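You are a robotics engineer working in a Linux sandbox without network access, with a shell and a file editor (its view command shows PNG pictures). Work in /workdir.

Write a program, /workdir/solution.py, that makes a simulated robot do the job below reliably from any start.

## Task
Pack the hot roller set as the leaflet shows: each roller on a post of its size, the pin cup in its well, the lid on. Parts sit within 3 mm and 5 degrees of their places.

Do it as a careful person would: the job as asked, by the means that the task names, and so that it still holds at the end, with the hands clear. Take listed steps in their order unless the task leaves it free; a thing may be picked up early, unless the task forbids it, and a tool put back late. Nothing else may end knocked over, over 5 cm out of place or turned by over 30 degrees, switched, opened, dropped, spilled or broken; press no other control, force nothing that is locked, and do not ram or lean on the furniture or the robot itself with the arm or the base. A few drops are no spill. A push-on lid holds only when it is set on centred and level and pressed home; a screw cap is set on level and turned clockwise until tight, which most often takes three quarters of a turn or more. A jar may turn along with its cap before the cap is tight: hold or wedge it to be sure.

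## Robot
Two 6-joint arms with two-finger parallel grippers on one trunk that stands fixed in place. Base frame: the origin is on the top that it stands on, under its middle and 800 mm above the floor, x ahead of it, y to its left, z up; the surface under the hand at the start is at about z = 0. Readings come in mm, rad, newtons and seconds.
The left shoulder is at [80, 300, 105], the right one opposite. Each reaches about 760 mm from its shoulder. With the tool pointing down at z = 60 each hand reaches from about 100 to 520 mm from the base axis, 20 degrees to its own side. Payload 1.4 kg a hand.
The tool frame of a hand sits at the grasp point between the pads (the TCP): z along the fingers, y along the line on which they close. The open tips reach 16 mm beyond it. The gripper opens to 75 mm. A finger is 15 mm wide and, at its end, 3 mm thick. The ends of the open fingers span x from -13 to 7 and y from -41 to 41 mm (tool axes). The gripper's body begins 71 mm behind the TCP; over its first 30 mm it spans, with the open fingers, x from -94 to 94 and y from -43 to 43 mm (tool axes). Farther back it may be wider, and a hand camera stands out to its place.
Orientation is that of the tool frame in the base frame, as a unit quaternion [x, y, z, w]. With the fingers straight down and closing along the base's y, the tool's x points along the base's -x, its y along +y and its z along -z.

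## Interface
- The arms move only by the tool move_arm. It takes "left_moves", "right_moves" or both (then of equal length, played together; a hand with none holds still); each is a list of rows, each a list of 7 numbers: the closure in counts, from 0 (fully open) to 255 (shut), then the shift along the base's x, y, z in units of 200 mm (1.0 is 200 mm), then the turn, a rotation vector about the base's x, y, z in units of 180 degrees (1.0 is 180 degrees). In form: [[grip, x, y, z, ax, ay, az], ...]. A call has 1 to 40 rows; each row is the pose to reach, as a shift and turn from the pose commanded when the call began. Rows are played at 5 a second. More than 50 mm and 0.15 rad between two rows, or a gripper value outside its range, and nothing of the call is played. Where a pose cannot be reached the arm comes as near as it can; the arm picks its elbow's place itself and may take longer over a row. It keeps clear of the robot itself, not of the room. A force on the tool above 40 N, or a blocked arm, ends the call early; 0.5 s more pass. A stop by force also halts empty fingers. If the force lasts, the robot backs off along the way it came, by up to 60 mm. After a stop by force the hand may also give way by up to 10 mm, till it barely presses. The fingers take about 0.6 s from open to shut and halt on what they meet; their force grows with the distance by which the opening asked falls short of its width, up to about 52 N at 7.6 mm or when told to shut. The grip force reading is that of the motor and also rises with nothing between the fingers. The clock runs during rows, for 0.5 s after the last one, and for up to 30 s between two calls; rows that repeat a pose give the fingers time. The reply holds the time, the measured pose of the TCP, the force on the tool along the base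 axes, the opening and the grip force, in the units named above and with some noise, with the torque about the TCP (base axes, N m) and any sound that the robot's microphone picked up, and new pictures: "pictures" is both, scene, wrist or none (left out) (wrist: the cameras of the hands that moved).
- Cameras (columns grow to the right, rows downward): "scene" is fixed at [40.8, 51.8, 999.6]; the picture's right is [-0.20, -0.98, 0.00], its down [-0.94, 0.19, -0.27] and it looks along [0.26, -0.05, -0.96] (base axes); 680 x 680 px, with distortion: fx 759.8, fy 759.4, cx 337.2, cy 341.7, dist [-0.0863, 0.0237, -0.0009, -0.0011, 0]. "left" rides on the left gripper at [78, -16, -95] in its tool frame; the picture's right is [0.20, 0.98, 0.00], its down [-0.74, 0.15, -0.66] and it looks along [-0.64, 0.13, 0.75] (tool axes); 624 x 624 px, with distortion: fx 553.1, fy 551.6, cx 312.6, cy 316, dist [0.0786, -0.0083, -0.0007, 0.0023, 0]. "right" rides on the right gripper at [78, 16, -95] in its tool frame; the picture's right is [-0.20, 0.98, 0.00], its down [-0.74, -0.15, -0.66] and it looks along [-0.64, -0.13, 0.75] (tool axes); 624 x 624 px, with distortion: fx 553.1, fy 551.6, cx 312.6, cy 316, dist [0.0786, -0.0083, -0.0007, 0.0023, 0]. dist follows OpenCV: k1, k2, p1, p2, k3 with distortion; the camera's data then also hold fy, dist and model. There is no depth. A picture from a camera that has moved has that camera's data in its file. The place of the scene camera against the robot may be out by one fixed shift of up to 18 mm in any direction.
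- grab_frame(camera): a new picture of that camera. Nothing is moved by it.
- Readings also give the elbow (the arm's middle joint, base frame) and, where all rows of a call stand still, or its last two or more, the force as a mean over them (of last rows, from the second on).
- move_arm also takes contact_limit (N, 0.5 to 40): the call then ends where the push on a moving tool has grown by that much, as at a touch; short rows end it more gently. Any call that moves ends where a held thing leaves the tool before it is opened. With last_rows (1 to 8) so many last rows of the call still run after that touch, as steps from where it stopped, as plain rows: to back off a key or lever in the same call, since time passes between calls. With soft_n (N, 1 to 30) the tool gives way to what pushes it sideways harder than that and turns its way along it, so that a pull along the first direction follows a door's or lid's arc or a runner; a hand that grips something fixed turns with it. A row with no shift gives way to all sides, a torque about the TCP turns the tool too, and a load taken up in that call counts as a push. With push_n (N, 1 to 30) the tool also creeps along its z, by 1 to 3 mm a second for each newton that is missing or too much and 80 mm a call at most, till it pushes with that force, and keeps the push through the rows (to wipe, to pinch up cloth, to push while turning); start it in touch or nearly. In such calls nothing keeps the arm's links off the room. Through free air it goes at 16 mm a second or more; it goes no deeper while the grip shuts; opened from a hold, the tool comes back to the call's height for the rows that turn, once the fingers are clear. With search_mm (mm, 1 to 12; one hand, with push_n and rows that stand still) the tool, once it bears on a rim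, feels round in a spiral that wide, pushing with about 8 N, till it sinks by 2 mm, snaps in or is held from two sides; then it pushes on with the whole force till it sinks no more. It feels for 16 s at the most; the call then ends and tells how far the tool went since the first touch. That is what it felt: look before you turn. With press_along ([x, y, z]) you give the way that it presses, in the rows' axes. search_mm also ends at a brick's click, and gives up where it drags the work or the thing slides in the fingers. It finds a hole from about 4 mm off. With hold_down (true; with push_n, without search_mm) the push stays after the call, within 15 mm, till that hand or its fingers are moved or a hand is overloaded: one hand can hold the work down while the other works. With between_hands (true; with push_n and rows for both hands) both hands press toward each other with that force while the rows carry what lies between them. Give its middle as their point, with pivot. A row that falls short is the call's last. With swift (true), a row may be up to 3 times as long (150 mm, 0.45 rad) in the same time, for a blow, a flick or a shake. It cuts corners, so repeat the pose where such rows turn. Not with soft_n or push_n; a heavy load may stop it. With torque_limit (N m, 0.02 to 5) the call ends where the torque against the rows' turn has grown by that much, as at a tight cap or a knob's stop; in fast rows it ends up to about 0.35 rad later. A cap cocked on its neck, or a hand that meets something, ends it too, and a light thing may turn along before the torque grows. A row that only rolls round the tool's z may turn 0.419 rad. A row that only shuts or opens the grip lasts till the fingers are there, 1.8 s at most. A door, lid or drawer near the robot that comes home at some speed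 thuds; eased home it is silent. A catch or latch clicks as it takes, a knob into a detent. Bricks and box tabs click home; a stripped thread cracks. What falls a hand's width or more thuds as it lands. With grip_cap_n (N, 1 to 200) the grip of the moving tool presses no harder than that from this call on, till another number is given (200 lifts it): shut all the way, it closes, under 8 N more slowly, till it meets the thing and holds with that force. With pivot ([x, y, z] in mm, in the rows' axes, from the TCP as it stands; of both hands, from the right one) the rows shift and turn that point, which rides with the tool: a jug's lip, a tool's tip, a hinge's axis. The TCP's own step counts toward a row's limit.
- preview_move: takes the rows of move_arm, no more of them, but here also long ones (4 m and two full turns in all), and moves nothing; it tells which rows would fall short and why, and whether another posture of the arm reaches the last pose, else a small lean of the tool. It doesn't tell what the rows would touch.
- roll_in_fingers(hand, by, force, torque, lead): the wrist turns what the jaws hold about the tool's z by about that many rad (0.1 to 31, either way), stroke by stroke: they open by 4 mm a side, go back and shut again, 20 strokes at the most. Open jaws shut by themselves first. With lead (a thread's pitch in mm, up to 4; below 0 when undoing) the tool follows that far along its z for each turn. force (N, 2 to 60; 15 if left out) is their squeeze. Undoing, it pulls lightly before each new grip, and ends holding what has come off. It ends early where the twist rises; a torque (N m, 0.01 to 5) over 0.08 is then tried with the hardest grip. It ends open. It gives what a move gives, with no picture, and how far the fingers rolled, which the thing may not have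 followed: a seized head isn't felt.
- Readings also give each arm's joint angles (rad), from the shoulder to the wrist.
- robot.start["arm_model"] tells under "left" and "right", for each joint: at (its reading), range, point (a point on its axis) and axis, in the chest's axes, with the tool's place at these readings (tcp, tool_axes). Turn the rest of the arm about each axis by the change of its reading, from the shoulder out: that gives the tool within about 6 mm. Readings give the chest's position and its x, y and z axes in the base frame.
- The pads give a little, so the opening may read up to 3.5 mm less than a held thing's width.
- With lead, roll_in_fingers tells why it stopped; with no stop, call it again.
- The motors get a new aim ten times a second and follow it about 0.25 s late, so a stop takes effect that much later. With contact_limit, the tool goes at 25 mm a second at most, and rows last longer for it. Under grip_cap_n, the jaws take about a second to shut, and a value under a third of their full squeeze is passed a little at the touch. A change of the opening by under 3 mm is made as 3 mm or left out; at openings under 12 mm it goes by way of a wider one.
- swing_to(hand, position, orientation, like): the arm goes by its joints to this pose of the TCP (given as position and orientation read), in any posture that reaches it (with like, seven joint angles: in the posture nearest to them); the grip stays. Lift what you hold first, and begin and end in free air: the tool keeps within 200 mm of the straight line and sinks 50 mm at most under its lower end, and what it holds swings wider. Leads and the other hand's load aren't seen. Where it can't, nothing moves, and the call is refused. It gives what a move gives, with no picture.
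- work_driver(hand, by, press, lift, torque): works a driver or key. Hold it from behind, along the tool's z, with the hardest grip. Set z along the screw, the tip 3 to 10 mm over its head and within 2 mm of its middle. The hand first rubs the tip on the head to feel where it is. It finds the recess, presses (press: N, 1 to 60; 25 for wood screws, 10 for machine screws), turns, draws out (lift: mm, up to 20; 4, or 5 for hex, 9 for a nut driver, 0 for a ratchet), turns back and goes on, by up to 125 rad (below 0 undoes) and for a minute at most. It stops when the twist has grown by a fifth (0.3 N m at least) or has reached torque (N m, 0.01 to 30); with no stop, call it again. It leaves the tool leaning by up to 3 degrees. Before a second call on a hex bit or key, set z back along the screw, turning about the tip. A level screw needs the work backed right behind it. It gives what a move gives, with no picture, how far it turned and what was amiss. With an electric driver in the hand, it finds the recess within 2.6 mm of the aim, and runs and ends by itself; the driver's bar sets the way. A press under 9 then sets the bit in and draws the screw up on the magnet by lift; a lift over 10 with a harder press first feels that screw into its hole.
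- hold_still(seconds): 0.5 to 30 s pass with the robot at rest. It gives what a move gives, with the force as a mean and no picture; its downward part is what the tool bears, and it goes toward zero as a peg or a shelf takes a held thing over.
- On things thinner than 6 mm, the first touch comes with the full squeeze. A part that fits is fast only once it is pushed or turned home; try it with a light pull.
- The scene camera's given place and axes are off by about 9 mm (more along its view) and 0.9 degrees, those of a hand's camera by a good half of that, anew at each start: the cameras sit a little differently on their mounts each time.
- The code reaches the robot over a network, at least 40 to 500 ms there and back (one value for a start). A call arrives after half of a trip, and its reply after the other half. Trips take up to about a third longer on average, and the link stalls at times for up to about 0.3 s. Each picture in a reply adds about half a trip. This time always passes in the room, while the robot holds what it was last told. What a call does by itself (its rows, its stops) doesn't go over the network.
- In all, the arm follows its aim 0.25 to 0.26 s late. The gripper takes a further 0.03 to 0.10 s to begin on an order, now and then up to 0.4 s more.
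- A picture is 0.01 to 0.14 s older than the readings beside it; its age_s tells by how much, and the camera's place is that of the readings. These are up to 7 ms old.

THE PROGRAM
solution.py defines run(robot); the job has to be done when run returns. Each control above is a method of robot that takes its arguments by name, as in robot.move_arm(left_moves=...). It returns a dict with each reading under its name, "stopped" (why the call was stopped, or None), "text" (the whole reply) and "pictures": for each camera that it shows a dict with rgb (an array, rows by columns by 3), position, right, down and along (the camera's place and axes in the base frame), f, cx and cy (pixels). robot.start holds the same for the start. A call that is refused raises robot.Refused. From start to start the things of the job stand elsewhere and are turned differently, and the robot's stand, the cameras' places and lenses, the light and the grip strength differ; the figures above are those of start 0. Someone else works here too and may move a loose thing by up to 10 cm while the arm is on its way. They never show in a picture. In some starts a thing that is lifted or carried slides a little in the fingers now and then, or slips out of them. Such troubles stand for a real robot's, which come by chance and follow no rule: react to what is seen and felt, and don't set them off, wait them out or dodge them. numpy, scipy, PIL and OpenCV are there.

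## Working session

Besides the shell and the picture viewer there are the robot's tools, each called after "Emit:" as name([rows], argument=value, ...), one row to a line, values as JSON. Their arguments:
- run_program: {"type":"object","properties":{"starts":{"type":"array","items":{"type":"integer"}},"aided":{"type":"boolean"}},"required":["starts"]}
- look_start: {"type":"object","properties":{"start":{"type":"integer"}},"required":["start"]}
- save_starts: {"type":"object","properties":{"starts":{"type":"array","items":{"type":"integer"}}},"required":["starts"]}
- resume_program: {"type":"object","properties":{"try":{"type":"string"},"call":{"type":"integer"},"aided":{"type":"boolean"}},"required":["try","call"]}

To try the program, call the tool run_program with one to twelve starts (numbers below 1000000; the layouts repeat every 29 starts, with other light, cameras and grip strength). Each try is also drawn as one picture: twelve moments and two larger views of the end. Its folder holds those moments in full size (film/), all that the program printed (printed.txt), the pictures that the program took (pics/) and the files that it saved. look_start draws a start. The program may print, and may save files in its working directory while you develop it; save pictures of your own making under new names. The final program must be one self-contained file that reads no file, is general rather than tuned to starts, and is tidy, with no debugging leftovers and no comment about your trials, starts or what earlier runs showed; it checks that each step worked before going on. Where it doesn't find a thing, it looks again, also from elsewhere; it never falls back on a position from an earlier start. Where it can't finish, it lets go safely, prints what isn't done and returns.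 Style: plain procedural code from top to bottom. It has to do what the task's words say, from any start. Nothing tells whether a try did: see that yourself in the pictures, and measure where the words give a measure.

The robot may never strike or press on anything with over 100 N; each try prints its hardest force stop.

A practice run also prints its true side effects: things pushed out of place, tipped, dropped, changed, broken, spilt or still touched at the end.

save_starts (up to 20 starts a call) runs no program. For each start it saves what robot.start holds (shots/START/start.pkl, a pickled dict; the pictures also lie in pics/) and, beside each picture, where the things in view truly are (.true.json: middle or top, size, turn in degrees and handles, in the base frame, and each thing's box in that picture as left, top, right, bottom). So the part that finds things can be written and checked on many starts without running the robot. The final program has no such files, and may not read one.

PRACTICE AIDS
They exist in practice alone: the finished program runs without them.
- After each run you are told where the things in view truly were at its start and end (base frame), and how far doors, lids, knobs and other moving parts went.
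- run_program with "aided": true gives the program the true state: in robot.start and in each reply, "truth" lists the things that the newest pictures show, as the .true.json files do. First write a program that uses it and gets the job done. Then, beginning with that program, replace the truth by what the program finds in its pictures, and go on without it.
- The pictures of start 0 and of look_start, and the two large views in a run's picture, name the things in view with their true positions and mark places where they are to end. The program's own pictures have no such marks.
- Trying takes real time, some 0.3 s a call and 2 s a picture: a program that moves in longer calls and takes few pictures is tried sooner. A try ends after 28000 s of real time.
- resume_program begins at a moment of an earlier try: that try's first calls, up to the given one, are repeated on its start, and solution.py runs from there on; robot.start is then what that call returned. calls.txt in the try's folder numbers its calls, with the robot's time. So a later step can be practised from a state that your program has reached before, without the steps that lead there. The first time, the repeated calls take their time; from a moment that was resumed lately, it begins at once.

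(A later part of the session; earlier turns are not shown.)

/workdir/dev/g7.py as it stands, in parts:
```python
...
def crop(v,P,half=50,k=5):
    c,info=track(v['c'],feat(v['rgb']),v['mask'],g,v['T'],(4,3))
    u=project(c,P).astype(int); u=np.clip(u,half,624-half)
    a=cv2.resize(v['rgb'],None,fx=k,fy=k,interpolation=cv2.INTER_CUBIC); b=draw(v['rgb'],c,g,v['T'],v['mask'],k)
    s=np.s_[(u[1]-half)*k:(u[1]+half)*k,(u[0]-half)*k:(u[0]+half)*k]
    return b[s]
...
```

Emit:
run_program(starts=[151,152,153,154,155,156,157,158,159,160,161,162])

```text
start 151: the program ran to its end; ended at 629 s after 258 calls; force stops 0; side effects: none; picture: runs/052_start151/film.png
truly, at the start (base frame, mm): roller case middle [303.0, -50.0, 52.0], turned -90.0 degrees; large hair roller middle [223.0, 140.0, 36.0], turned -90.0 degrees; large hair roller middle [303.0, 280.0, 36.0], turned -90.0 degrees; large hair roller middle [383.0, 210.0, 36.0], turned -90.0 degrees; medium hair roller middle [95.0, 11.0, 31.0], turned 25.0 degrees; medium hair roller middle [303.0, 140.0, 36.0], turned -90.0 degrees; medium hair roller middle [383.0, 280.0, 36.0], turned -90.0 degrees; small hair roller middle [223.0, 280.0, 36.0], turned -90.0 degrees; small hair roller middle [383.0, 140.0, 36.0], turned -90.0 degrees; small hair roller middle [303.0, 210.0, 36.0], turned -90.0 degrees; pin cup middle [94.0, 105.0, 20.0], turned 155.0 degrees; clear roller lid middle [303.0, -315.0, 58.0], turned -180.0 degrees; grey work mat middle [303.0, -50.0, 3.0], turned -90.0 degrees; roller leaflet middle [567.0, -50.0, 133.0], turned -90.0 degrees; first bench drawer middle [108.0, 297.0, -127.0], slid to 0.0 (shut 0.0, open 340.0); second bench drawer middle [108.0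, -208.0, -127.0], slid to 0.0 (shut 0.0, open 340.0)
truly, at the end (base frame, mm): roller case middle [303.0, -50.0, 52.0], turned -90.0 degrees; large hair roller middle [347.0, 35.0, 80.0], turned -90.0 degrees; large hair roller middle [347.0, -75.0, 80.0], turned -139.0 degrees; large hair roller middle [347.0, -20.0, 80.0], turned -120.0 degrees; medium hair roller middle [299.0, -75.0, 80.0], turned -27.0 degrees; medium hair roller middle [299.0, -20.0, 80.0], turned -80.0 degrees; medium hair roller middle [299.0, 35.0, 80.0], turned -110.0 degrees; small hair roller middle [257.0, 35.0, 80.0], turned 150.0 degrees; small hair roller middle [257.0, -20.0, 80.0], turned -149.0 degrees; small hair roller middle [257.0, -75.0, 80.0], turned -160.0 degrees; pin cup middle [303.0, -133.0, 69.0], turned 90.0 degrees; clear roller lid middle [304.0, -49.0, 94.0], turned -90.0 degrees; polish lid middle [230.0, -690.0, 15.0], turned -90.0 degrees; polish tin middle [230.0, -690.0, 8.0], turned -90.0 degrees; polish dauber middle [220.0, -780.0, 37.0], turned -90.0 degrees; shoe brush middle [325.0, -750.0, 20.0], turned -85.0 degrees
truly, parts that move: first bench drawer slides from 0 (shut) to 340 (open) mm: 0 at the start, 0 to 0 on the way, 0 at the end; second bench drawer slides from 0 (shut) to 340 (open) mm: 0 at the start, 0 to 0 on the way, 0 at the end
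The set is packed.

start 152: the program ran to its end; ended at 537 s after 243 calls; force stops 0; side effects: none; picture: runs/052_start152/film.png
truly, at the start (base frame, mm): roller case middle [303.0, -150.0, 52.0], turned -90.0 degrees; large hair roller middle [223.0, 40.0, 36.0], turned -90.0 degrees; large hair roller middle [303.0, 180.0, 36.0], turned -90.0 degrees; large hair roller middle [383.0, 110.0, 36.0], turned -90.0 degrees; medium hair roller middle [223.0, 110.0, 36.0], turned -90.0 degrees; medium hair roller middle [303.0, 40.0, 36.0], turned -90.0 degrees; medium hair roller middle [383.0, 180.0, 36.0], turned -90.0 degrees; small hair roller middle [223.0, 180.0, 36.0], turned -90.0 degrees; small hair roller middle [383.0, 40.0, 36.0], turned -90.0 degrees; small hair roller middle [303.0, 110.0, 36.0], turned -90.0 degrees; pin cup middle [181.0, -80.0, 25.0], turned -180.0 degrees; clear roller lid middle [303.0, -415.0, 58.0], turned -180.0 degrees; grey work mat middle [303.0, -150.0, 3.0], turned -90.0 degrees; roller leaflet middle [571.0, -147.0, 133.0], turned -91.0 degrees; second bench drawer middle [108.0, -308.0, -127.0], slid to 0.0 (shut 0.0, open 340.0); first bench drawer middle [108.0, 197.0, -127.0], slid to 0.0 (shut 0.0, open 340.0)
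truly, at the end (base frame, mm): roller case middle [303.0, -150.0, 52.0], turned -90.0 degrees; large hair roller middle [347.0, -120.0, 80.0], turned -100.0 degrees; large hair roller middle [347.0, -65.0, 80.0], turned -110.0 degrees; large hair roller middle [347.0, -175.0, 80.0], turned -119.0 degrees; medium hair roller middle [299.0, -175.0, 80.0], turned -150.0 degrees; medium hair roller middle [299.0, -120.0, 80.0], turned -129.0 degrees; medium hair roller middle [299.0, -65.0, 80.0], turned -103.0 degrees; small hair roller middle [257.0, -120.0, 80.0], turned -130.0 degrees; small hair roller middle [257.0, -175.0, 80.0], turned -109.0 degrees; small hair roller middle [257.0, -65.0, 80.0], turned -60.0 degrees; pin cup middle [303.0, -233.0, 69.0], turned 90.0 degrees; clear roller lid middle [304.0, -150.0, 94.0], turned -90.0 degrees; polish lid middle [230.0, -790.0, 15.0], turned -90.0 degrees; green t-shirt middle [-48.0, 588.0, 48.0], its own corners (two of the hem, then the upper outer ends) [[-44.0, 472.0, 19.0], [-68.0, 603.0, 7.0], [77.0, 496.0, 8.0], [-110.0, 515.0, 7.0]], the middle of its top edge [-19.0, 717.0, 10.0], 13% lying open; polish tin middle [230.0, -790.0, 8.0], turned -90.0 degrees; polish dauber middle [220.0, -880.0, 37.0], turned -90.0 degrees
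truly, parts that move: second bench drawer slides from 0 (shut) to 340 (open) mm: 0 at the start, 0 to 0 on the way, 0 at the end; first bench drawer slides from 0 (shut) to 340 (open) mm: 0 at the start, 0 to 0 on the way, 0 at the end
The set is packed.

start 153: the program ran to its end; ended at 645 s after 260 calls; force stops 0; side effects: none; picture: runs/052_start153/film.png
truly, at the start (base frame, mm): roller case middle [303.0, -150.0, 52.0], turned -90.0 degrees; large hair roller middle [223.0, 40.0, 36.0], turned -90.0 degrees; large hair roller middle [303.0, 180.0, 36.0], turned -90.0 degrees; large hair roller middle [383.0, 110.0, 36.0], turned -90.0 degrees; medium hair roller middle [223.0, 110.0, 36.0], turned -90.0 degrees; medium hair roller middle [303.0, 40.0, 36.0], turned -90.0 degrees; medium hair roller middle [383.0, 180.0, 36.0], turned -90.0 degrees; small hair roller middle [223.0, 180.0, 36.0], turned -90.0 degrees; small hair roller middle [383.0, 40.0, 36.0], turned -90.0 degrees; small hair roller middle [159.0, 224.0, 36.0], turned -75.0 degrees; pin cup middle [118.0, -20.0, 23.0], turned 115.0 degrees; clear roller lid middle [303.0, -415.0, 58.0], turned 180.0 degrees; grey work mat middle [303.0, -150.0, 3.0], turned -90.0 degrees; roller leaflet middle [580.0, -144.0, 133.0], turned -91.0 degrees; second bench drawer middle [108.0, -308.0, -127.0], slid to 0.0 (shut 0.0, open 340.0); blue shorts middle [271.0, 675.0, -71.0], its own corners (two of the hem, then the upper outer ends) [[262.0, 623.0, -103.0], [379.0, 628.0, -103.0], [393.0, 736.0, -101.0], [244.0, 763.0, -101.0]], the middle of its top edge [349.0, 691.0, -103.0], 18% lying open
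truly, at the end (base frame, mm): roller case middle [303.0, -150.0, 52.0], turned -90.0 degrees; large hair roller middle [347.0, -120.0, 80.0], turned -89.0 degrees; large hair roller middle [347.0, -65.0, 80.0], turned -109.0 degrees; large hair roller middle [347.0, -175.0, 80.0], turned -119.0 degrees; medium hair roller middle [299.0, -120.0, 80.0], turned -140.0 degrees; medium hair roller middle [299.0, -175.0, 80.0], turned -110.0 degrees; medium hair roller middle [299.0, -65.0, 80.0], turned -91.0 degrees; small hair roller middle [257.0, -120.0, 80.0], turned -149.0 degrees; small hair roller middle [257.0, -65.0, 80.0], turned -18.0 degrees; small hair roller middle [257.0, -175.0, 80.0], turned -163.0 degrees; pin cup middle [304.0, -233.0, 69.0], turned 90.0 degrees; clear roller lid middle [304.0, -149.0, 94.0], turned -90.0 degrees; green t-shirt middle [-48.0, 588.0, 48.0], its own corners (two of the hem, then the upper outer ends) [[-44.0, 472.0, 19.0], [-68.0, 603.0, 7.0], [77.0, 496.0, 8.0], [-110.0, 515.0, 7.0]], the middle of its top edge [-19.0, 717.0, 10.0], 13% lying open; polish lid middle [230.0, -790.0, 15.0], turned -90.0 degrees; polish tin middle [230.0, -790.0, 8.0], turned -90.0 degrees; blue shorts middle [271.0, 675.0, -71.0], its own corners (two of the hem, then the upper outer ends) [[262.0, 623.0, -103.0], [379.0, 628.0, -103.0], [393.0, 736.0, -101.0], [244.0, 763.0, -101.0]], the middle of its top edge [349.0, 691.0, -103.0], 18% lying open
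truly, parts that move: second bench drawer slides from 0 (shut) to 340 (open) mm: 0 at the start, 0 to 0 on the way, 0 at the end
The set is packed.

start 154: the program ran to its end; ended at 517 s after 228 calls; force stops 0; side effects: none; picture: runs/052_start154/film.png
truly, at the start (base frame, mm): roller case middle [303.0, -50.0, 52.0], turned -90.0 degrees; large hair roller middle [223.0, 140.0, 36.0], turned -90.0 degrees; large hair roller middle [303.0, 280.0, 36.0], turned -90.0 degrees; large hair roller middle [383.0, 210.0, 36.0], turned -90.0 degrees; medium hair roller middle [223.0, 210.0, 36.0], turned -90.0 degrees; medium hair roller middle [303.0, 140.0, 36.0], turned -90.0 degrees; medium hair roller middle [383.0, 280.0, 36.0], turned -90.0 degrees; small hair roller middle [223.0, 280.0, 36.0], turned -90.0 degrees; small hair roller middle [383.0, 140.0, 36.0], turned -90.0 degrees; small hair roller middle [303.0, 210.0, 36.0], turned -90.0 degrees; pin cup middle [181.0, 20.0, 25.0], turned -180.0 degrees; clear roller lid middle [303.0, -315.0, 58.0], turned -180.0 degrees; grey work mat middle [303.0, -50.0, 3.0], turned -90.0 degrees; roller leaflet middle [577.0, -50.0, 133.0], turned -91.0 degrees
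truly, at the end (base frame, mm): roller case middle [303.0, -50.0, 52.0], turned -90.0 degrees; large hair roller middle [347.0, -75.0, 80.0], turned -151.0 degrees; large hair roller middle [347.0, -20.0, 80.0], turned -139.0 degrees; large hair roller middle [347.0, 35.0, 80.0], turned -119.0 degrees; medium hair roller middle [299.0, 35.0, 80.0], turned -39.0 degrees; medium hair roller middle [299.0, -20.0, 80.0], turned -80.0 degrees; medium hair roller middle [299.0, -75.0, 80.0], turned -119.0 degrees; small hair roller middle [257.0, 35.0, 80.0], turned 140.0 degrees; small hair roller middle [257.0, -20.0, 80.0], turned -149.0 degrees; small hair roller middle [257.0, -75.0, 80.0], turned -159.0 degrees; pin cup middle [303.0, -133.0, 69.0], turned 90.0 degrees; clear roller lid middle [304.0, -50.0, 94.0], turned -90.0 degrees; polish lid middle [230.0, -690.0, 15.0], turned -90.0 degrees; polish tin middle [230.0, -690.0, 8.0], turned -90.0 degrees; polish dauber middle [220.0, -780.0, 37.0], turned -90.0 degrees; shoe brush middle [325.0, -750.0, 20.0], turned -85.0 degrees
The set is packed.

start 155: the program ran to its end; ended at 646 s after 271 calls; force stops 0; side effects: none; picture: runs/052_start155/film.png
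truly, at the start (base frame, mm): roller case middle [303.0, 50.0, 52.0], turned -90.0 degrees; large hair roller middle [223.0, 240.0, 36.0], turned -90.0 degrees; large hair roller middle [303.0, 380.0, 36.0], turned -90.0 degrees; large hair roller middle [383.0, 310.0, 36.0], turned -90.0 degrees; medium hair roller middle [223.0, 310.0, 36.0], turned -90.0 degrees; medium hair roller middle [303.0, 240.0, 36.0], turned -90.0 degrees; medium hair roller middle [383.0, 380.0, 36.0], turned -90.0 degrees; small hair roller middle [223.0, 380.0, 36.0], turned -90.0 degrees; small hair roller middle [383.0, 240.0, 36.0], turned -90.0 degrees; small hair roller middle [303.0, 310.0, 36.0], turned -90.0 degrees; pin cup middle [52.0, 133.0, 20.0], turned -172.0 degrees; clear roller lid middle [303.0, -215.0, 58.0], turned -180.0 degrees; grey work mat middle [303.0, 50.0, 3.0], turned -90.0 degrees; roller leaflet middle [567.0, 50.0, 133.0], turned -90.0 degrees
truly, at the end (base frame, mm): roller case middle [303.0, 50.0, 52.0], turned -90.0 degrees; large hair roller middle [347.0, 135.0, 80.0], turned -139.0 degrees; large hair roller middle [346.0, 80.0, 80.0], turned -150.0 degrees; large hair roller middle [347.0, 25.0, 80.0], turned -130.0 degrees; medium hair roller middle [299.0, 135.0, 80.0], turned -69.0 degrees; medium hair roller middle [299.0, 80.0, 80.0], turned -100.0 degrees; medium hair roller middle [299.0, 25.0, 80.0], turned -120.0 degrees; small hair roller middle [257.0, 135.0, 80.0], turned -160.0 degrees; small hair roller middle [257.0, 80.0, 80.0], turned -170.0 degrees; small hair roller middle [257.0, 25.0, 80.0], turned 180.0 degrees; pin cup middle [303.0, -33.0, 69.0], turned -90.0 degrees; clear roller lid middle [304.0, 51.0,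 94.0], turned -90.0 degrees; polish lid middle [230.0, -590.0, 15.0], turned -90.0 degrees; polish dauber middle [220.0, -680.0, 37.0], turned -90.0 degrees; shoe brush middle [325.0, -650.0, 20.0], turned -85.0 degrees; green t-shirt middle [-48.0, 788.0, 48.0], its own corners (two of the hem, then the upper outer ends) [[-44.0, 672.0, 19.0], [-68.0, 803.0, 7.0], [77.0, 696.0, 8.0], [-110.0, 715.0, 7.0]], the middle of its top edge [-19.0, 917.0, 10.0], 13% lying open
Setback: the cup is not where it was
The set is packed.

start 156: the program ran to its end; ended at 714 s after 259 calls; force stops 0; side effects: none; picture: runs/052_start156/film.png
truly, at the start (base frame, mm): roller case middle [303.0, -150.0, 52.0], turned -90.0 degrees; large hair roller middle [223.0, 40.0, 36.0], turned -90.0 degrees; large hair roller middle [303.0, 180.0, 36.0], turned -90.0 degrees; large hair roller middle [383.0, 110.0, 36.0], turned -90.0 degrees; medium hair roller middle [114.0, -37.0, 31.0], turned -152.0 degrees; medium hair roller middle [303.0, 40.0, 36.0], turned -90.0 degrees; medium hair roller middle [383.0, 180.0, 36.0], turned -90.0 degrees; small hair roller middle [223.0, 180.0, 36.0], turned -90.0 degrees; small hair roller middle [383.0, 40.0, 36.0], turned -90.0 degrees; small hair roller middle [303.0, 110.0, 36.0], turned -90.0 degrees; pin cup middle [181.0, -80.0, 25.0], turned -180.0 degrees; clear roller lid middle [303.0, -415.0, 58.0], turned -180.0 degrees; grey work mat middle [303.0, -150.0, 3.0], turned -90.0 degrees; roller leaflet middle [567.0, -150.0, 133.0], turned -90.0 degrees
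truly, at the end (base frame, mm): roller case middle [303.0, -150.0, 52.0], turned -90.0 degrees; large hair roller middle [347.0, -120.0, 80.0], turned -139.0 degrees; large hair roller middle [347.0, -65.0, 80.0], turned -120.0 degrees; large hair roller middle [347.0, -175.0, 80.0], turned -117.0 degrees; medium hair roller middle [299.0, -120.0, 80.0], turned 149.0 degrees; medium hair roller middle [299.0, -175.0, 80.0], turned -139.0 degrees; medium hair roller middle [299.0, -65.0, 80.0], turned -100.0 degrees; small hair roller middle [257.0, -175.0, 80.0], turned -162.0 degrees; small hair roller middle [257.0, -120.0, 80.0], turned -109.0 degrees; small hair roller middle [257.0, -65.0, 80.0], turned -139.0 degrees; pin cup middle [304.0, -234.0, 69.0], turned 90.0 degrees; clear roller lid middle [304.0, -149.0, 94.0], turned -90.0 degrees; green t-shirt middle [-48.0, 588.0, 48.0], its own corners (two of the hem, then the upper outer ends) [[-44.0, 472.0, 19.0], [-68.0, 603.0, 7.0], [77.0, 496.0, 8.0], [-110.0, 515.0, 7.0]], the middle of its top edge [-19.0, 717.0, 10.0], 13% lying open; polish lid middle [230.0, -790.0, 15.0], turned -90.0 degrees; polish tin middle [230.0, -790.0, 8.0], turned -90.0 degrees; polish dauber middle [220.0, -880.0, 37.0], turned -90.0 degrees
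The set is packed.

start 157: the program ran to its end; ended at 570 s after 251 calls; force stops 0; side effects: none; picture: runs/052_start157/film.png
truly, at the start (base frame, mm): roller case middle [303.0, -150.0, 52.0], turned -90.0 degrees; large hair roller middle [223.0, 40.0, 36.0], turned -90.0 degrees; large hair roller middle [303.0, 180.0, 36.0], turned -90.0 degrees; large hair roller middle [383.0, 110.0, 36.0], turned -90.0 degrees; medium hair roller middle [70.0, -90.0, 31.0], turned 125.0 degrees; medium hair roller middle [303.0, 40.0, 36.0], turned -90.0 degrees; medium hair roller middle [383.0, 180.0, 36.0], turned -90.0 degrees; small hair roller middle [223.0, 180.0, 36.0], turned -90.0 degrees; small hair roller middle [383.0, 40.0, 36.0], turned -90.0 degrees; small hair roller middle [303.0, 110.0, 36.0], turned -90.0 degrees; pin cup middle [181.0, -80.0, 25.0], turned -180.0 degrees; clear roller lid middle [303.0, -415.0, 58.0], turned -180.0 degrees; grey work mat middle [303.0, -150.0, 3.0], turned -90.0 degrees; roller leaflet middle [567.0, -150.0, 133.0], turned -90.0 degrees; blue shorts middle [271.0, 675.0, -71.0], its own corners (two of the hem, then the upper outer ends) [[262.0, 623.0, -103.0], [379.0, 628.0, -103.0], [393.0, 736.0, -101.0], [244.0, 763.0, -101.0]], the middle of its top edge [349.0, 691.0, -103.0], 18% lying open
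truly, at the end (base frame, mm): roller case middle [303.0, -150.0, 52.0], turned -90.0 degrees; large hair roller middle [347.0, -120.0, 80.0], turned -100.0 degrees; large hair roller middle [347.0, -65.0, 80.0], turned -110.0 degrees; large hair roller middle [347.0, -175.0, 80.0], turned -118.0 degrees; medium hair roller middle [299.0, -175.0, 80.0], turned 45.0 degrees; medium hair roller middle [299.0, -120.0, 80.0], turned -114.0 degrees; medium hair roller middle [299.0, -65.0, 80.0], turned -100.0 degrees; small hair roller middle [257.0, -175.0, 80.0], turned -162.0 degrees; small hair roller middle [257.0, -120.0, 80.0], turned -110.0 degrees; small hair roller middle [257.0, -65.0, 80.0], turned -133.0 degrees; pin cup middle [304.0, -233.0, 69.0], turned 90.0 degrees; clear roller lid middle [303.0, -150.0, 94.0], turned -90.0 degrees; green t-shirt middle [-48.0, 588.0, 48.0], its own corners (two of the hem, then the upper outer ends) [[-44.0, 472.0, 19.0], [-68.0, 603.0, 7.0], [77.0, 496.0, 8.0], [-110.0, 515.0, 7.0]], the middle of its top edge [-19.0, 717.0, 10.0], 13% lying open; polish lid middle [230.0, -790.0, 15.0], turned -90.0 degrees; polish tin middle [230.0, -790.0, 8.0], turned -90.0 degrees; blue shorts middle [271.0, 675.0, -71.0], its own corners (two of the hem, then the upper outer ends) [[262.0, 623.0, -103.0], [379.0, 628.0, -103.0], [393.0, 736.0, -101.0], [244.0, 763.0, -101.0]], the middle of its top edge [349.0, 691.0, -103.0], 18% lying open
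The set is packed.

start 158: the program ran to its end; ended at 556 s after 248 calls; force stops 0; side effects: none; picture: runs/052_start158/film.png
truly, at the start (base frame, mm): roller case middle [303.0, 0.0, 52.0], turned -90.0 degrees; large hair roller middle [223.0, 190.0, 36.0], turned -90.0 degrees; large hair roller middle [303.0, 330.0, 36.0], turned -90.0 degrees; large hair roller middle [383.0, 260.0, 36.0], turned -90.0 degrees; medium hair roller middle [223.0, 260.0, 36.0], turned -90.0 degrees; medium hair roller middle [303.0, 190.0, 36.0], turned -90.0 degrees; medium hair roller middle [383.0, 330.0, 36.0], turned -90.0 degrees; small hair roller middle [223.0, 330.0, 36.0], turned -90.0 degrees; small hair roller middle [383.0, 190.0, 36.0], turned -90.0 degrees; small hair roller middle [303.0, 260.0, 36.0], turned -90.0 degrees; pin cup middle [181.0, 70.0, 25.0], turned -180.0 degrees; clear roller lid middle [303.0, -265.0, 58.0], turned -180.0 degrees; grey work mat middle [303.0, 0.0, 3.0], turned -90.0 degrees; roller leaflet middle [567.0, 0.0, 133.0], turned -90.0 degrees
truly, at the end (base frame, mm): roller case middle [303.0, 0.0, 52.0], turned -90.0 degrees; large hair roller middle [346.0, 85.0, 80.0], turned -81.0 degrees; large hair roller middle [347.0, -25.0, 80.0], turned -150.0 degrees; large hair roller middle [347.0, 30.0, 80.0], turned -119.0 degrees; medium hair roller middle [299.0, 85.0, 80.0], turned -139.0 degrees; medium hair roller middle [299.0, 30.0, 80.0], turned -90.0 degrees; medium hair roller middle [299.0, -25.0, 80.0], turned -119.0 degrees; small hair roller middle [257.0, 85.0, 80.0], turned -150.0 degrees; small hair roller middle [257.0, 30.0, 80.0], turned -81.0 degrees; small hair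 roller middle [257.0, -25.0, 80.0], turned -169.0 degrees; pin cup middle [303.0, -83.0, 69.0], turned 90.0 degrees; clear roller lid middle [304.0, 1.0, 94.0], turned -90.0 degrees; polish lid middle [230.0, -640.0, 15.0], turned -90.0 degrees; polish tin middle [230.0, -640.0, 8.0], turned -90.0 degrees; polish dauber middle [220.0, -730.0, 37.0], turned -90.0 degrees; shoe brush middle [325.0, -700.0, 20.0], turned -85.0 degrees
The set is packed.

start 159: the program ran to its end; ended at 573 s after 245 calls; force stops 0; side effects: none; picture: runs/052_start159/film.png
truly, at the start (base frame, mm): roller case middle [303.0, -150.0, 52.0], turned -90.0 degrees; large hair roller middle [223.0, 40.0, 36.0], turned -90.0 degrees; large hair roller middle [303.0, 180.0, 36.0], turned -90.0 degrees; large hair roller middle [383.0, 110.0, 36.0], turned -90.0 degrees; medium hair roller middle [223.0, 110.0, 36.0], turned -90.0 degrees; medium hair roller middle [303.0, 40.0, 36.0], turned -90.0 degrees; medium hair roller middle [383.0, 180.0, 36.0], turned -90.0 degrees; small hair roller middle [223.0, 180.0, 36.0], turned -90.0 degrees; small hair roller middle [383.0, 40.0, 36.0], turned -90.0 degrees; small hair roller middle [303.0, 110.0, 36.0], turned -90.0 degrees; pin cup middle [95.0, -37.0, 20.0], turned -162.0 degrees; clear roller lid middle [303.0, -415.0, 58.0], turned -180.0 degrees; grey work mat middle [303.0, -150.0, 3.0], turned -90.0 degrees; roller leaflet middle [567.0, -150.0, 133.0], turned -90.0 degrees; blue shorts middle [271.0, 675.0, -71.0], its own corners (two of the hem, then the upper outer ends) [[262.0, 623.0, -103.0], [379.0, 628.0, -103.0], [393.0, 736.0, -101.0], [244.0, 763.0, -101.0]], the middle of its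 top edge [349.0, 691.0, -103.0], 18% lying open
truly, at the end (base frame, mm): roller case middle [303.0, -150.0, 52.0], turned -90.0 degrees; large hair roller middle [347.0, -120.0, 80.0], turned -131.0 degrees; large hair roller middle [347.0, -65.0, 80.0], turned -120.0 degrees; large hair roller middle [347.0, -175.0, 80.0], turned -120.0 degrees; medium hair roller middle [299.0, -120.0, 80.0], turned -160.0 degrees; medium hair roller middle [299.0, -175.0, 80.0], turned -120.0 degrees; medium hair roller middle [299.0, -65.0, 80.0], turned -101.0 degrees; small hair roller middle [257.0, -175.0, 80.0], turned -150.0 degrees; small hair roller middle [257.0, -120.0, 80.0], turned -99.0 degrees; small hair roller middle [257.0, -65.0, 80.0], turned -140.0 degrees; pin cup middle [304.0, -233.0, 69.0], turned 90.0 degrees; clear roller lid middle [304.0, -150.0, 94.0], turned -90.0 degrees; green t-shirt middle [-48.0, 588.0, 48.0], its own corners (two of the hem, then the upper outer ends) [[-44.0, 472.0, 19.0], [-68.0, 603.0, 7.0], [77.0, 496.0, 8.0], [-110.0, 515.0, 7.0]], the middle of its top edge [-19.0, 717.0, 10.0], 13% lying open; polish lid middle [230.0, -790.0, 15.0], turned -90.0 degrees; polish tin middle [230.0, -790.0, 8.0], turned -90.0 degrees; blue shorts middle [271.0, 675.0, -71.0], its own corners (two of the hem, then the upper outer ends) [[262.0, 623.0, -103.0], [379.0, 628.0, -103.0], [393.0, 736.0, -101.0], [244.0, 763.0, -101.0]], the middle of its top edge [349.0, 691.0, -103.0], 18% lying open
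Setback: the large roller 1 is not where it was
The set is packed.

start 160: the program ran to its end; ended at 531 s after 244 calls; force stops 0; side effects: none; picture: runs/052_start160/film.png
truly, at the start (base frame, mm): roller case middle [303.0, -150.0, 52.0], turned -90.0 degrees; large hair roller middle [223.0, 40.0, 36.0], turned -90.0 degrees; large hair roller middle [303.0, 180.0, 36.0], turned -90.0 degrees; large hair roller middle [383.0, 110.0, 36.0], turned -90.0 degrees; medium hair roller middle [112.0, 67.0, 31.0], turned 166.0 degrees; medium hair roller middle [303.0, 40.0, 36.0], turned -90.0 degrees; medium hair roller middle [383.0, 180.0, 36.0], turned -90.0 degrees; small hair roller middle [223.0, 180.0, 36.0], turned -90.0 degrees; small hair roller middle [383.0, 40.0, 36.0], turned -90.0 degrees; small hair roller middle [303.0, 110.0, 36.0], turned -90.0 degrees; pin cup middle [117.0, -59.0, 23.0], turned 123.0 degrees; clear roller lid middle [303.0, -415.0, 58.0], turned 180.0 degrees; grey work mat middle [303.0, -150.0, 3.0], turned -90.0 degrees; roller leaflet middle [567.0, -150.0, 133.0], turned -90.0 degrees; second bench drawer middle [108.0, -308.0, -127.0], slid to 0.0 (shut 0.0, open 340.0); first bench drawer middle [108.0, 197.0, -127.0], slid to 0.0 (shut 0.0, open 340.0)
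truly, at the end (base frame, mm): roller case middle [303.0, -150.0, 52.0], turned -90.0 degrees; large hair roller middle [346.0, -175.0, 80.0], turned -140.0 degrees; large hair roller middle [347.0, -121.0, 80.0], turned -120.0 degrees; large hair roller middle [347.0, -65.0, 80.0], turned -109.0 degrees; medium hair roller middle [299.0, -120.0, 80.0], turned 107.0 degrees; medium hair roller middle [299.0, -175.0, 80.0], turned -109.0 degrees; medium hair roller middle [299.0, -65.0, 80.0], turned -90.0 degrees; small hair roller middle [257.0, -175.0, 80.0], turned -140.0 degrees; small hair roller middle [257.0, -120.0, 80.0], turned -108.0 degrees; small hair roller middle [257.0, -65.0, 80.0], turned -59.0 degrees; pin cup middle [303.0, -233.0, 69.0], turned 90.0 degrees; clear roller lid middle [304.0, -150.0, 94.0], turned -90.0 degrees; polish lid middle [230.0, -790.0, 15.0], turned -90.0 degrees; polish tin middle [230.0, -790.0, 8.0], turned -90.0 degrees; green t-shirt middle [-48.0, 588.0, 48.0], its own corners (two of the hem, then the upper outer ends) [[-44.0, 472.0, 19.0], [-68.0, 603.0, 7.0], [77.0, 496.0, 8.0], [-110.0, 515.0, 7.0]], the middle of its top edge [-19.0, 717.0, 10.0], 13% lying open; polish dauber middle [220.0, -880.0, 37.0], turned -90.0 degrees
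truly, parts that move: second bench drawer slides from 0 (shut) to 340 (open) mm: 0 at the start, 0 to 0 on the way, 0 at the end; first bench drawer slides from 0 (shut) to 340 (open) mm: 0 at the start, 0 to 0 on the way, 0 at the end
The set is packed.

start 161: the program ran to its end; ended at 586 s after 250 calls; force stops 0; side effects: none; picture: runs/052_start161/film.png
truly, at the start (base frame, mm): roller case middle [303.0, -50.0, 52.0], turned -90.0 degrees; large hair roller middle [303.0, 280.0, 36.0], turned -90.0 degrees; large hair roller middle [383.0, 210.0, 36.0], turned -90.0 degrees; medium hair roller middle [72.0, 50.0, 31.0], turned 132.0 degrees; medium hair roller middle [303.0, 140.0, 36.0], turned -90.0 degrees; medium hair roller middle [383.0, 280.0, 36.0], turned -90.0 degrees; small hair roller middle [223.0, 280.0, 36.0], turned -90.0 degrees; small hair roller middle [383.0, 140.0, 36.0], turned -90.0 degrees; small hair roller middle [303.0, 210.0, 36.0], turned -90.0 degrees; pin cup middle [181.0, 20.0, 25.0], turned -180.0 degrees; clear roller lid middle [303.0, -315.0, 58.0], turned -180.0 degrees; grey work mat middle [303.0, -50.0, 3.0], turned -90.0 degrees; roller leaflet middle [567.0, -50.0, 133.0], turned -90.0 degrees; first bench drawer middle [108.0, 297.0, -127.0], slid to 0.0 (shut 0.0, open 340.0); second bench drawer middle [108.0, -208.0, -127.0], slid to 0.0 (shut 0.0, open 340.0); boot lace end middle [544.0, -661.0, 181.0]
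truly, at the end (base frame, mm): roller case middle [303.0, -50.0, 52.0], turned -90.0 degrees; large hair roller middle [347.0, -75.0, 80.0], turned -110.0 degrees; large hair roller middle [347.0, 35.0, 80.0], turned -112.0 degrees; medium hair roller middle [299.0, -75.0, 80.0], turned -37.0 degrees; medium hair roller middle [299.0, -20.0, 80.0], turned -80.0 degrees; small hair roller middle [256.0, 35.0, 80.0], turned 139.0 degrees; small hair roller middle [257.0, -75.0, 80.0], turned -149.0 degrees; small hair roller middle [257.0, -20.0, 80.0], turned -160.0 degrees; pin cup middle [303.0, -134.0, 69.0], turned 90.0 degrees; clear roller lid middle [303.0, -50.0, 94.0], turned -90.0 degrees; polish lid middle [230.0, -690.0, 15.0], turned -90.0 degrees; polish tin middle [230.0, -690.0, 8.0], turned -90.0 degrees; polish dauber middle [220.0, -780.0, 37.0], turned -90.0 degrees; shoe brush middle [325.0, -750.0, 20.0], turned -85.0 degrees; green t-shirt middle [-48.0, 688.0, 48.0], its own corners (two of the hem, then the upper outer ends) [[-44.0, 572.0, 19.0], [-68.0, 703.0, 7.0], [77.0, 596.0, 8.0], [-110.0, 615.0, 7.0]], the middle of its top edge [-19.0, 817.0, 10.0], 13% lying open; blue shorts middle [271.0, 775.0, -71.0], its own corners (two of the hem, then the upper outer ends) [[262.0, 723.0, -103.0], [379.0, 728.0, -103.0], [393.0, 836.0, -101.0], [244.0, 863.0, -101.0]], the middle of its top edge [349.0, 791.0, -103.0], 18% lying open
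truly, parts that move: first bench drawer slides from 0 (shut) to 340 (open) mm: 0 at the start, 0 to 0 on the way, 0 at the end; second bench drawer slides from 0 (shut) to 340 (open) mm: 0 at the start, 0 to 0 on the way, 0 at the end; third bench drawer slides from 0 (shut) to 340 (open) mm: 0 at the start, 0 to 0 on the way, 0 at the end
The set is packed.

start 162: the program ran to its end; ended at 625 s after 257 calls; force stops 0; side effects: none; picture: runs/052_start162/film.png
truly, at the start (base frame, mm): roller case middle [303.0, -150.0, 52.0], turned -90.0 degrees; large hair roller middle [223.0, 40.0, 36.0], turned -90.0 degrees; large hair roller middle [303.0, 180.0, 36.0], turned -90.0 degrees; large hair roller middle [383.0, 110.0, 36.0], turned -90.0 degrees; medium hair roller middle [223.0, 110.0, 36.0], turned -90.0 degrees; medium hair roller middle [303.0, 40.0, 36.0], turned -90.0 degrees; medium hair roller middle [383.0, 180.0, 36.0], turned -90.0 degrees; small hair roller middle [223.0, 180.0, 36.0], turned -90.0 degrees; small hair roller middle [383.0, 40.0, 36.0], turned -90.0 degrees; small hair roller middle [303.0, 110.0, 36.0], turned -90.0 degrees; pin cup middle [90.0, -35.0, 20.0], turned 26.0 degrees; clear roller lid middle [303.0, -415.0, 58.0], turned -180.0 degrees; grey work mat middle [303.0, -150.0, 3.0], turned -90.0 degrees; roller leaflet middle [567.0, -150.0, 133.0], turned -90.0 degrees
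truly, at the end (base frame, mm): roller case middle [303.0, -150.0, 52.0], turned -90.0 degrees; large hair roller middle [347.0, -119.0, 80.0], turned -130.0 degrees; large hair roller middle [347.0, -65.0, 80.0], turned -110.0 degrees; large hair roller middle [347.0, -175.0, 80.0], turned -120.0 degrees; medium hair roller middle [299.0, -120.0, 80.0], turned -140.0 degrees; medium hair roller middle [299.0, -175.0, 80.0], turned -130.0 degrees; medium hair roller middle [299.0, -65.0, 80.0], turned -101.0 degrees; small hair roller middle [257.0, -175.0, 80.0], turned -141.0 degrees; small hair roller middle [257.0, -120.0, 80.0], turned -109.0 degrees; small hair roller middle [257.0, -65.0, 80.0], turned -140.0 degrees; pin cup middle [304.0, -233.0, 69.0], turned -90.0 degrees; clear roller lid middle [304.0, -149.0, 94.0], turned -90.0 degrees; green t-shirt middle [-48.0, 588.0, 48.0], its own corners (two of the hem, then the upper outer ends) [[-44.0, 472.0, 19.0], [-68.0, 603.0, 7.0], [77.0, 496.0, 8.0], [-110.0, 515.0, 7.0]], the middle of its top edge [-19.0, 717.0, 10.0], 13% lying open; polish lid middle [230.0, -790.0, 15.0], turned -90.0 degrees; polish tin middle [230.0, -790.0, 8.0], turned -90.0 degrees; blue shorts middle [271.0, 675.0, -71.0], its own corners (two of the hem, then the upper outer ends) [[262.0, 623.0, -103.0], [379.0, 628.0, -103.0], [393.0, 736.0, -101.0], [244.0, 763.0, -101.0]], the middle of its top edge [349.0, 691.0, -103.0], 18% lying open
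The set is packed.
```

```bash
cd /workdir/runs; ls 052_start161/film | tail -5; ls 052_start161/pics | tail -6; python3 - <<'E'
from PIL import Image, ImageDraw
import glob,os
W=Image.new('RGB',(4*400,3*400))
for i,s in enumerate(range(151,163)):
    f=sorted((p for p in glob.glob(f'052_start{s}/film/*.png')))[-1]
    im=Image.open(f).convert('RGB'); w,h=im.size
    im=im.crop((int(w*.2),int(h*.2),int(w*.8),int(h*.8))).resize((400,400),Image.LANCZOS); ImageDraw.Draw(im).text((5,5),f'{s} {os.path.basename(f)}',fill='yellow')
    W.paste(im,(i%4*400,i//4*400))
W.save('/tmp/ends.png')
fs=sorted(glob.glob('052_start161/pics/*.png'),key=lambda f:int(os.path.basename(f).split('_')[0]))
W=Image.new('RGB',(3*520,2*520))
for i,f in enumerate(fs[-6:]):
    im=Image.open(f).convert('RGB').resize((520,520)); ImageDraw.Draw(im).text((5,5),os.path.basename(f),fill='yellow'); W.paste(im,(i%3*520,i//3*520))
W.save('/tmp/s161.png')
E
cmp /workdir/solution.py 052_start161/solution.py && echo same
```

```text
07_272s.png
08_340s.png
09_402s.png
10_504s.png
11_586s.png
267_right.json
267_right.png
269_right.json
269_right.png
285_right.json
285_right.png
same
```

View /tmp/ends.png

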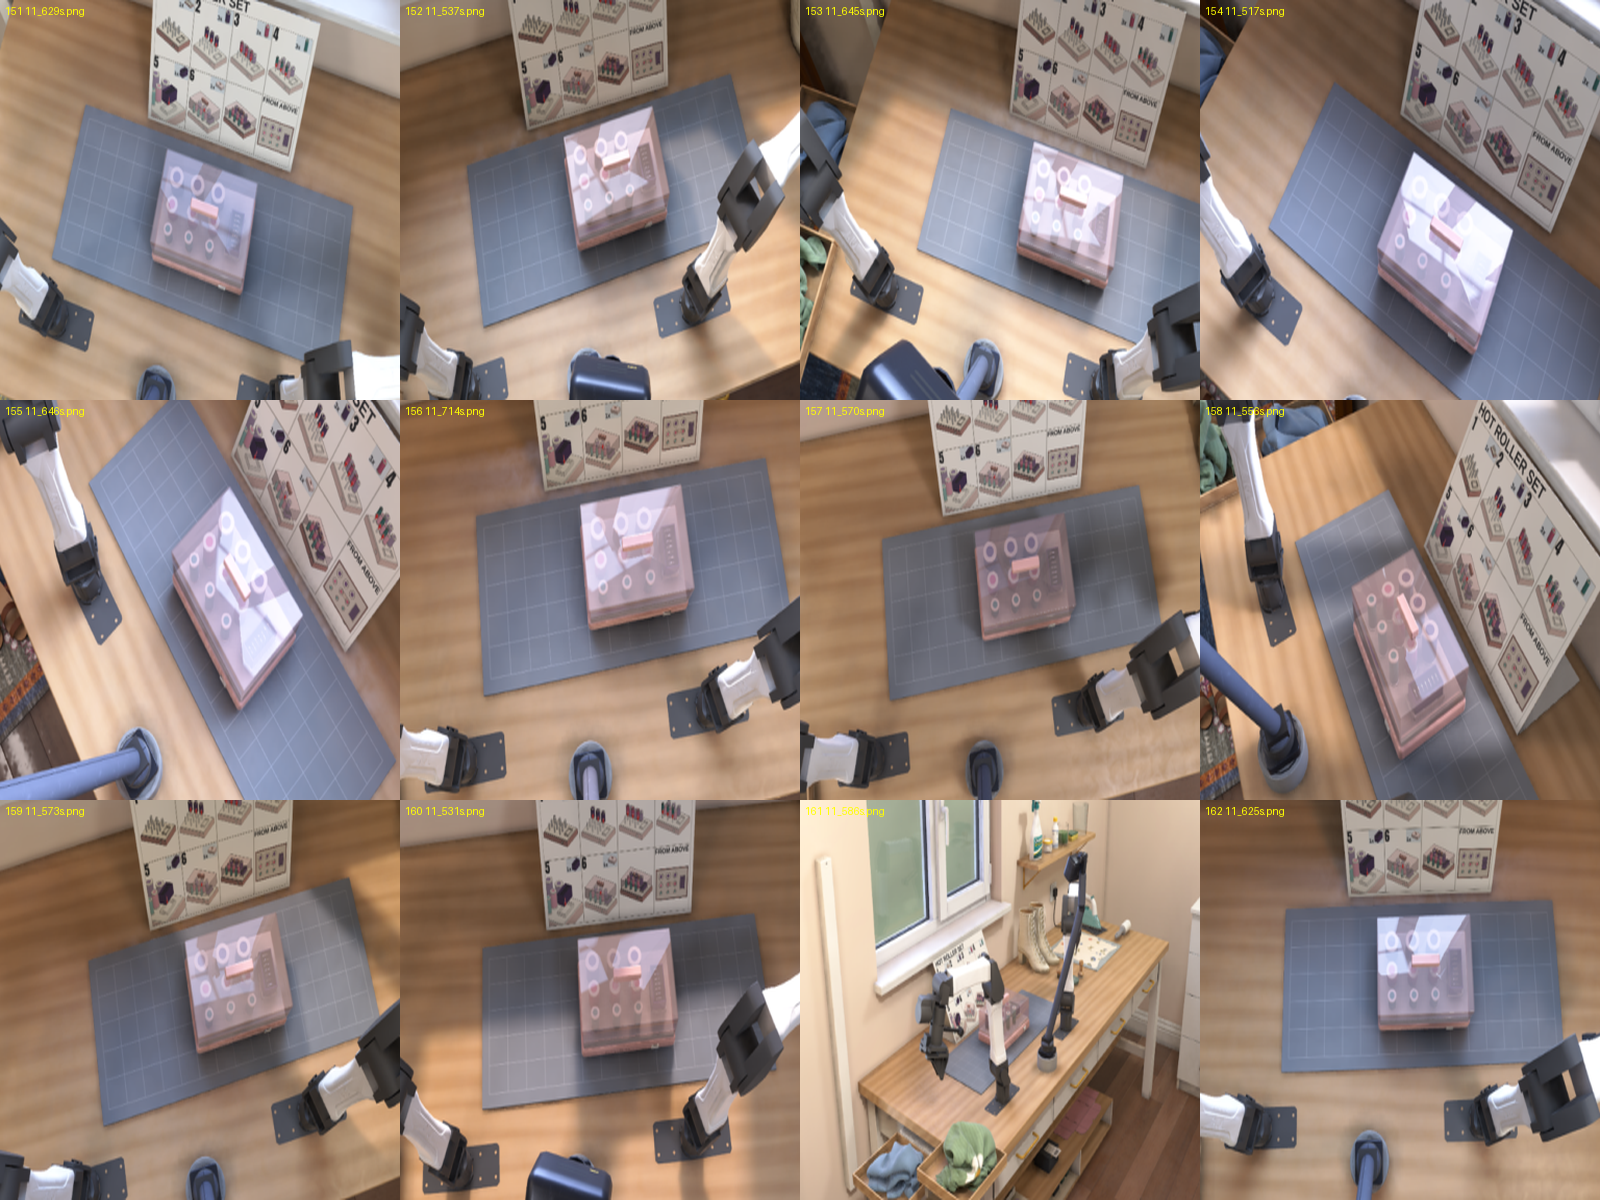

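View /tmp/s161.png

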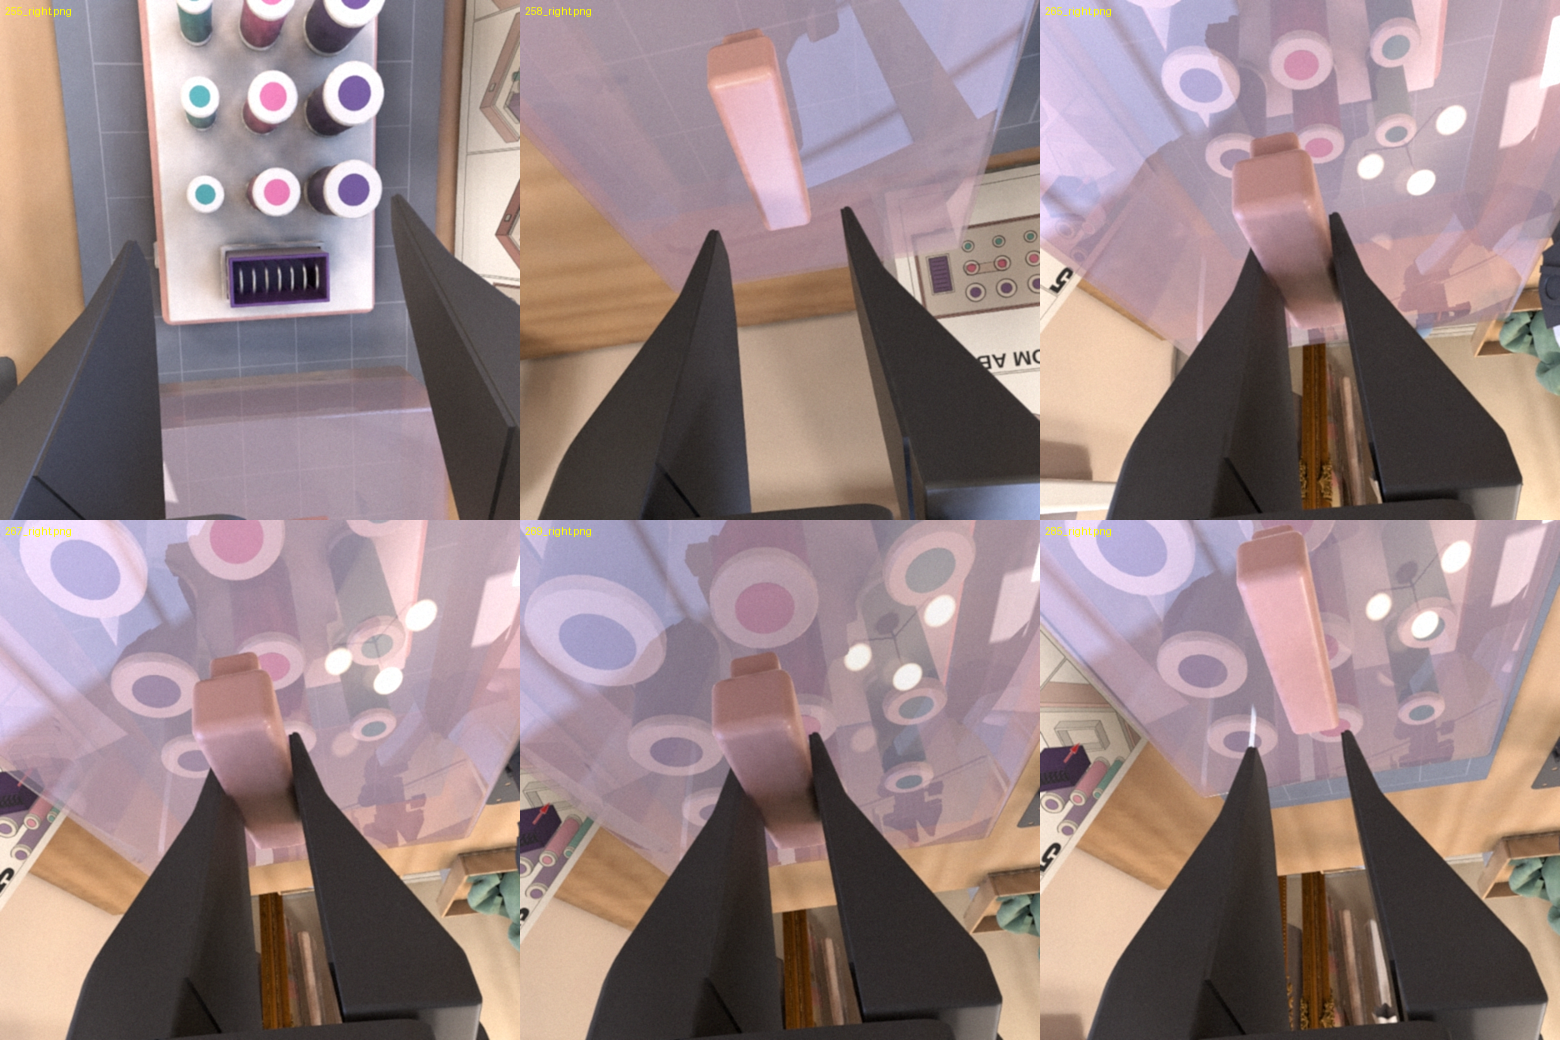

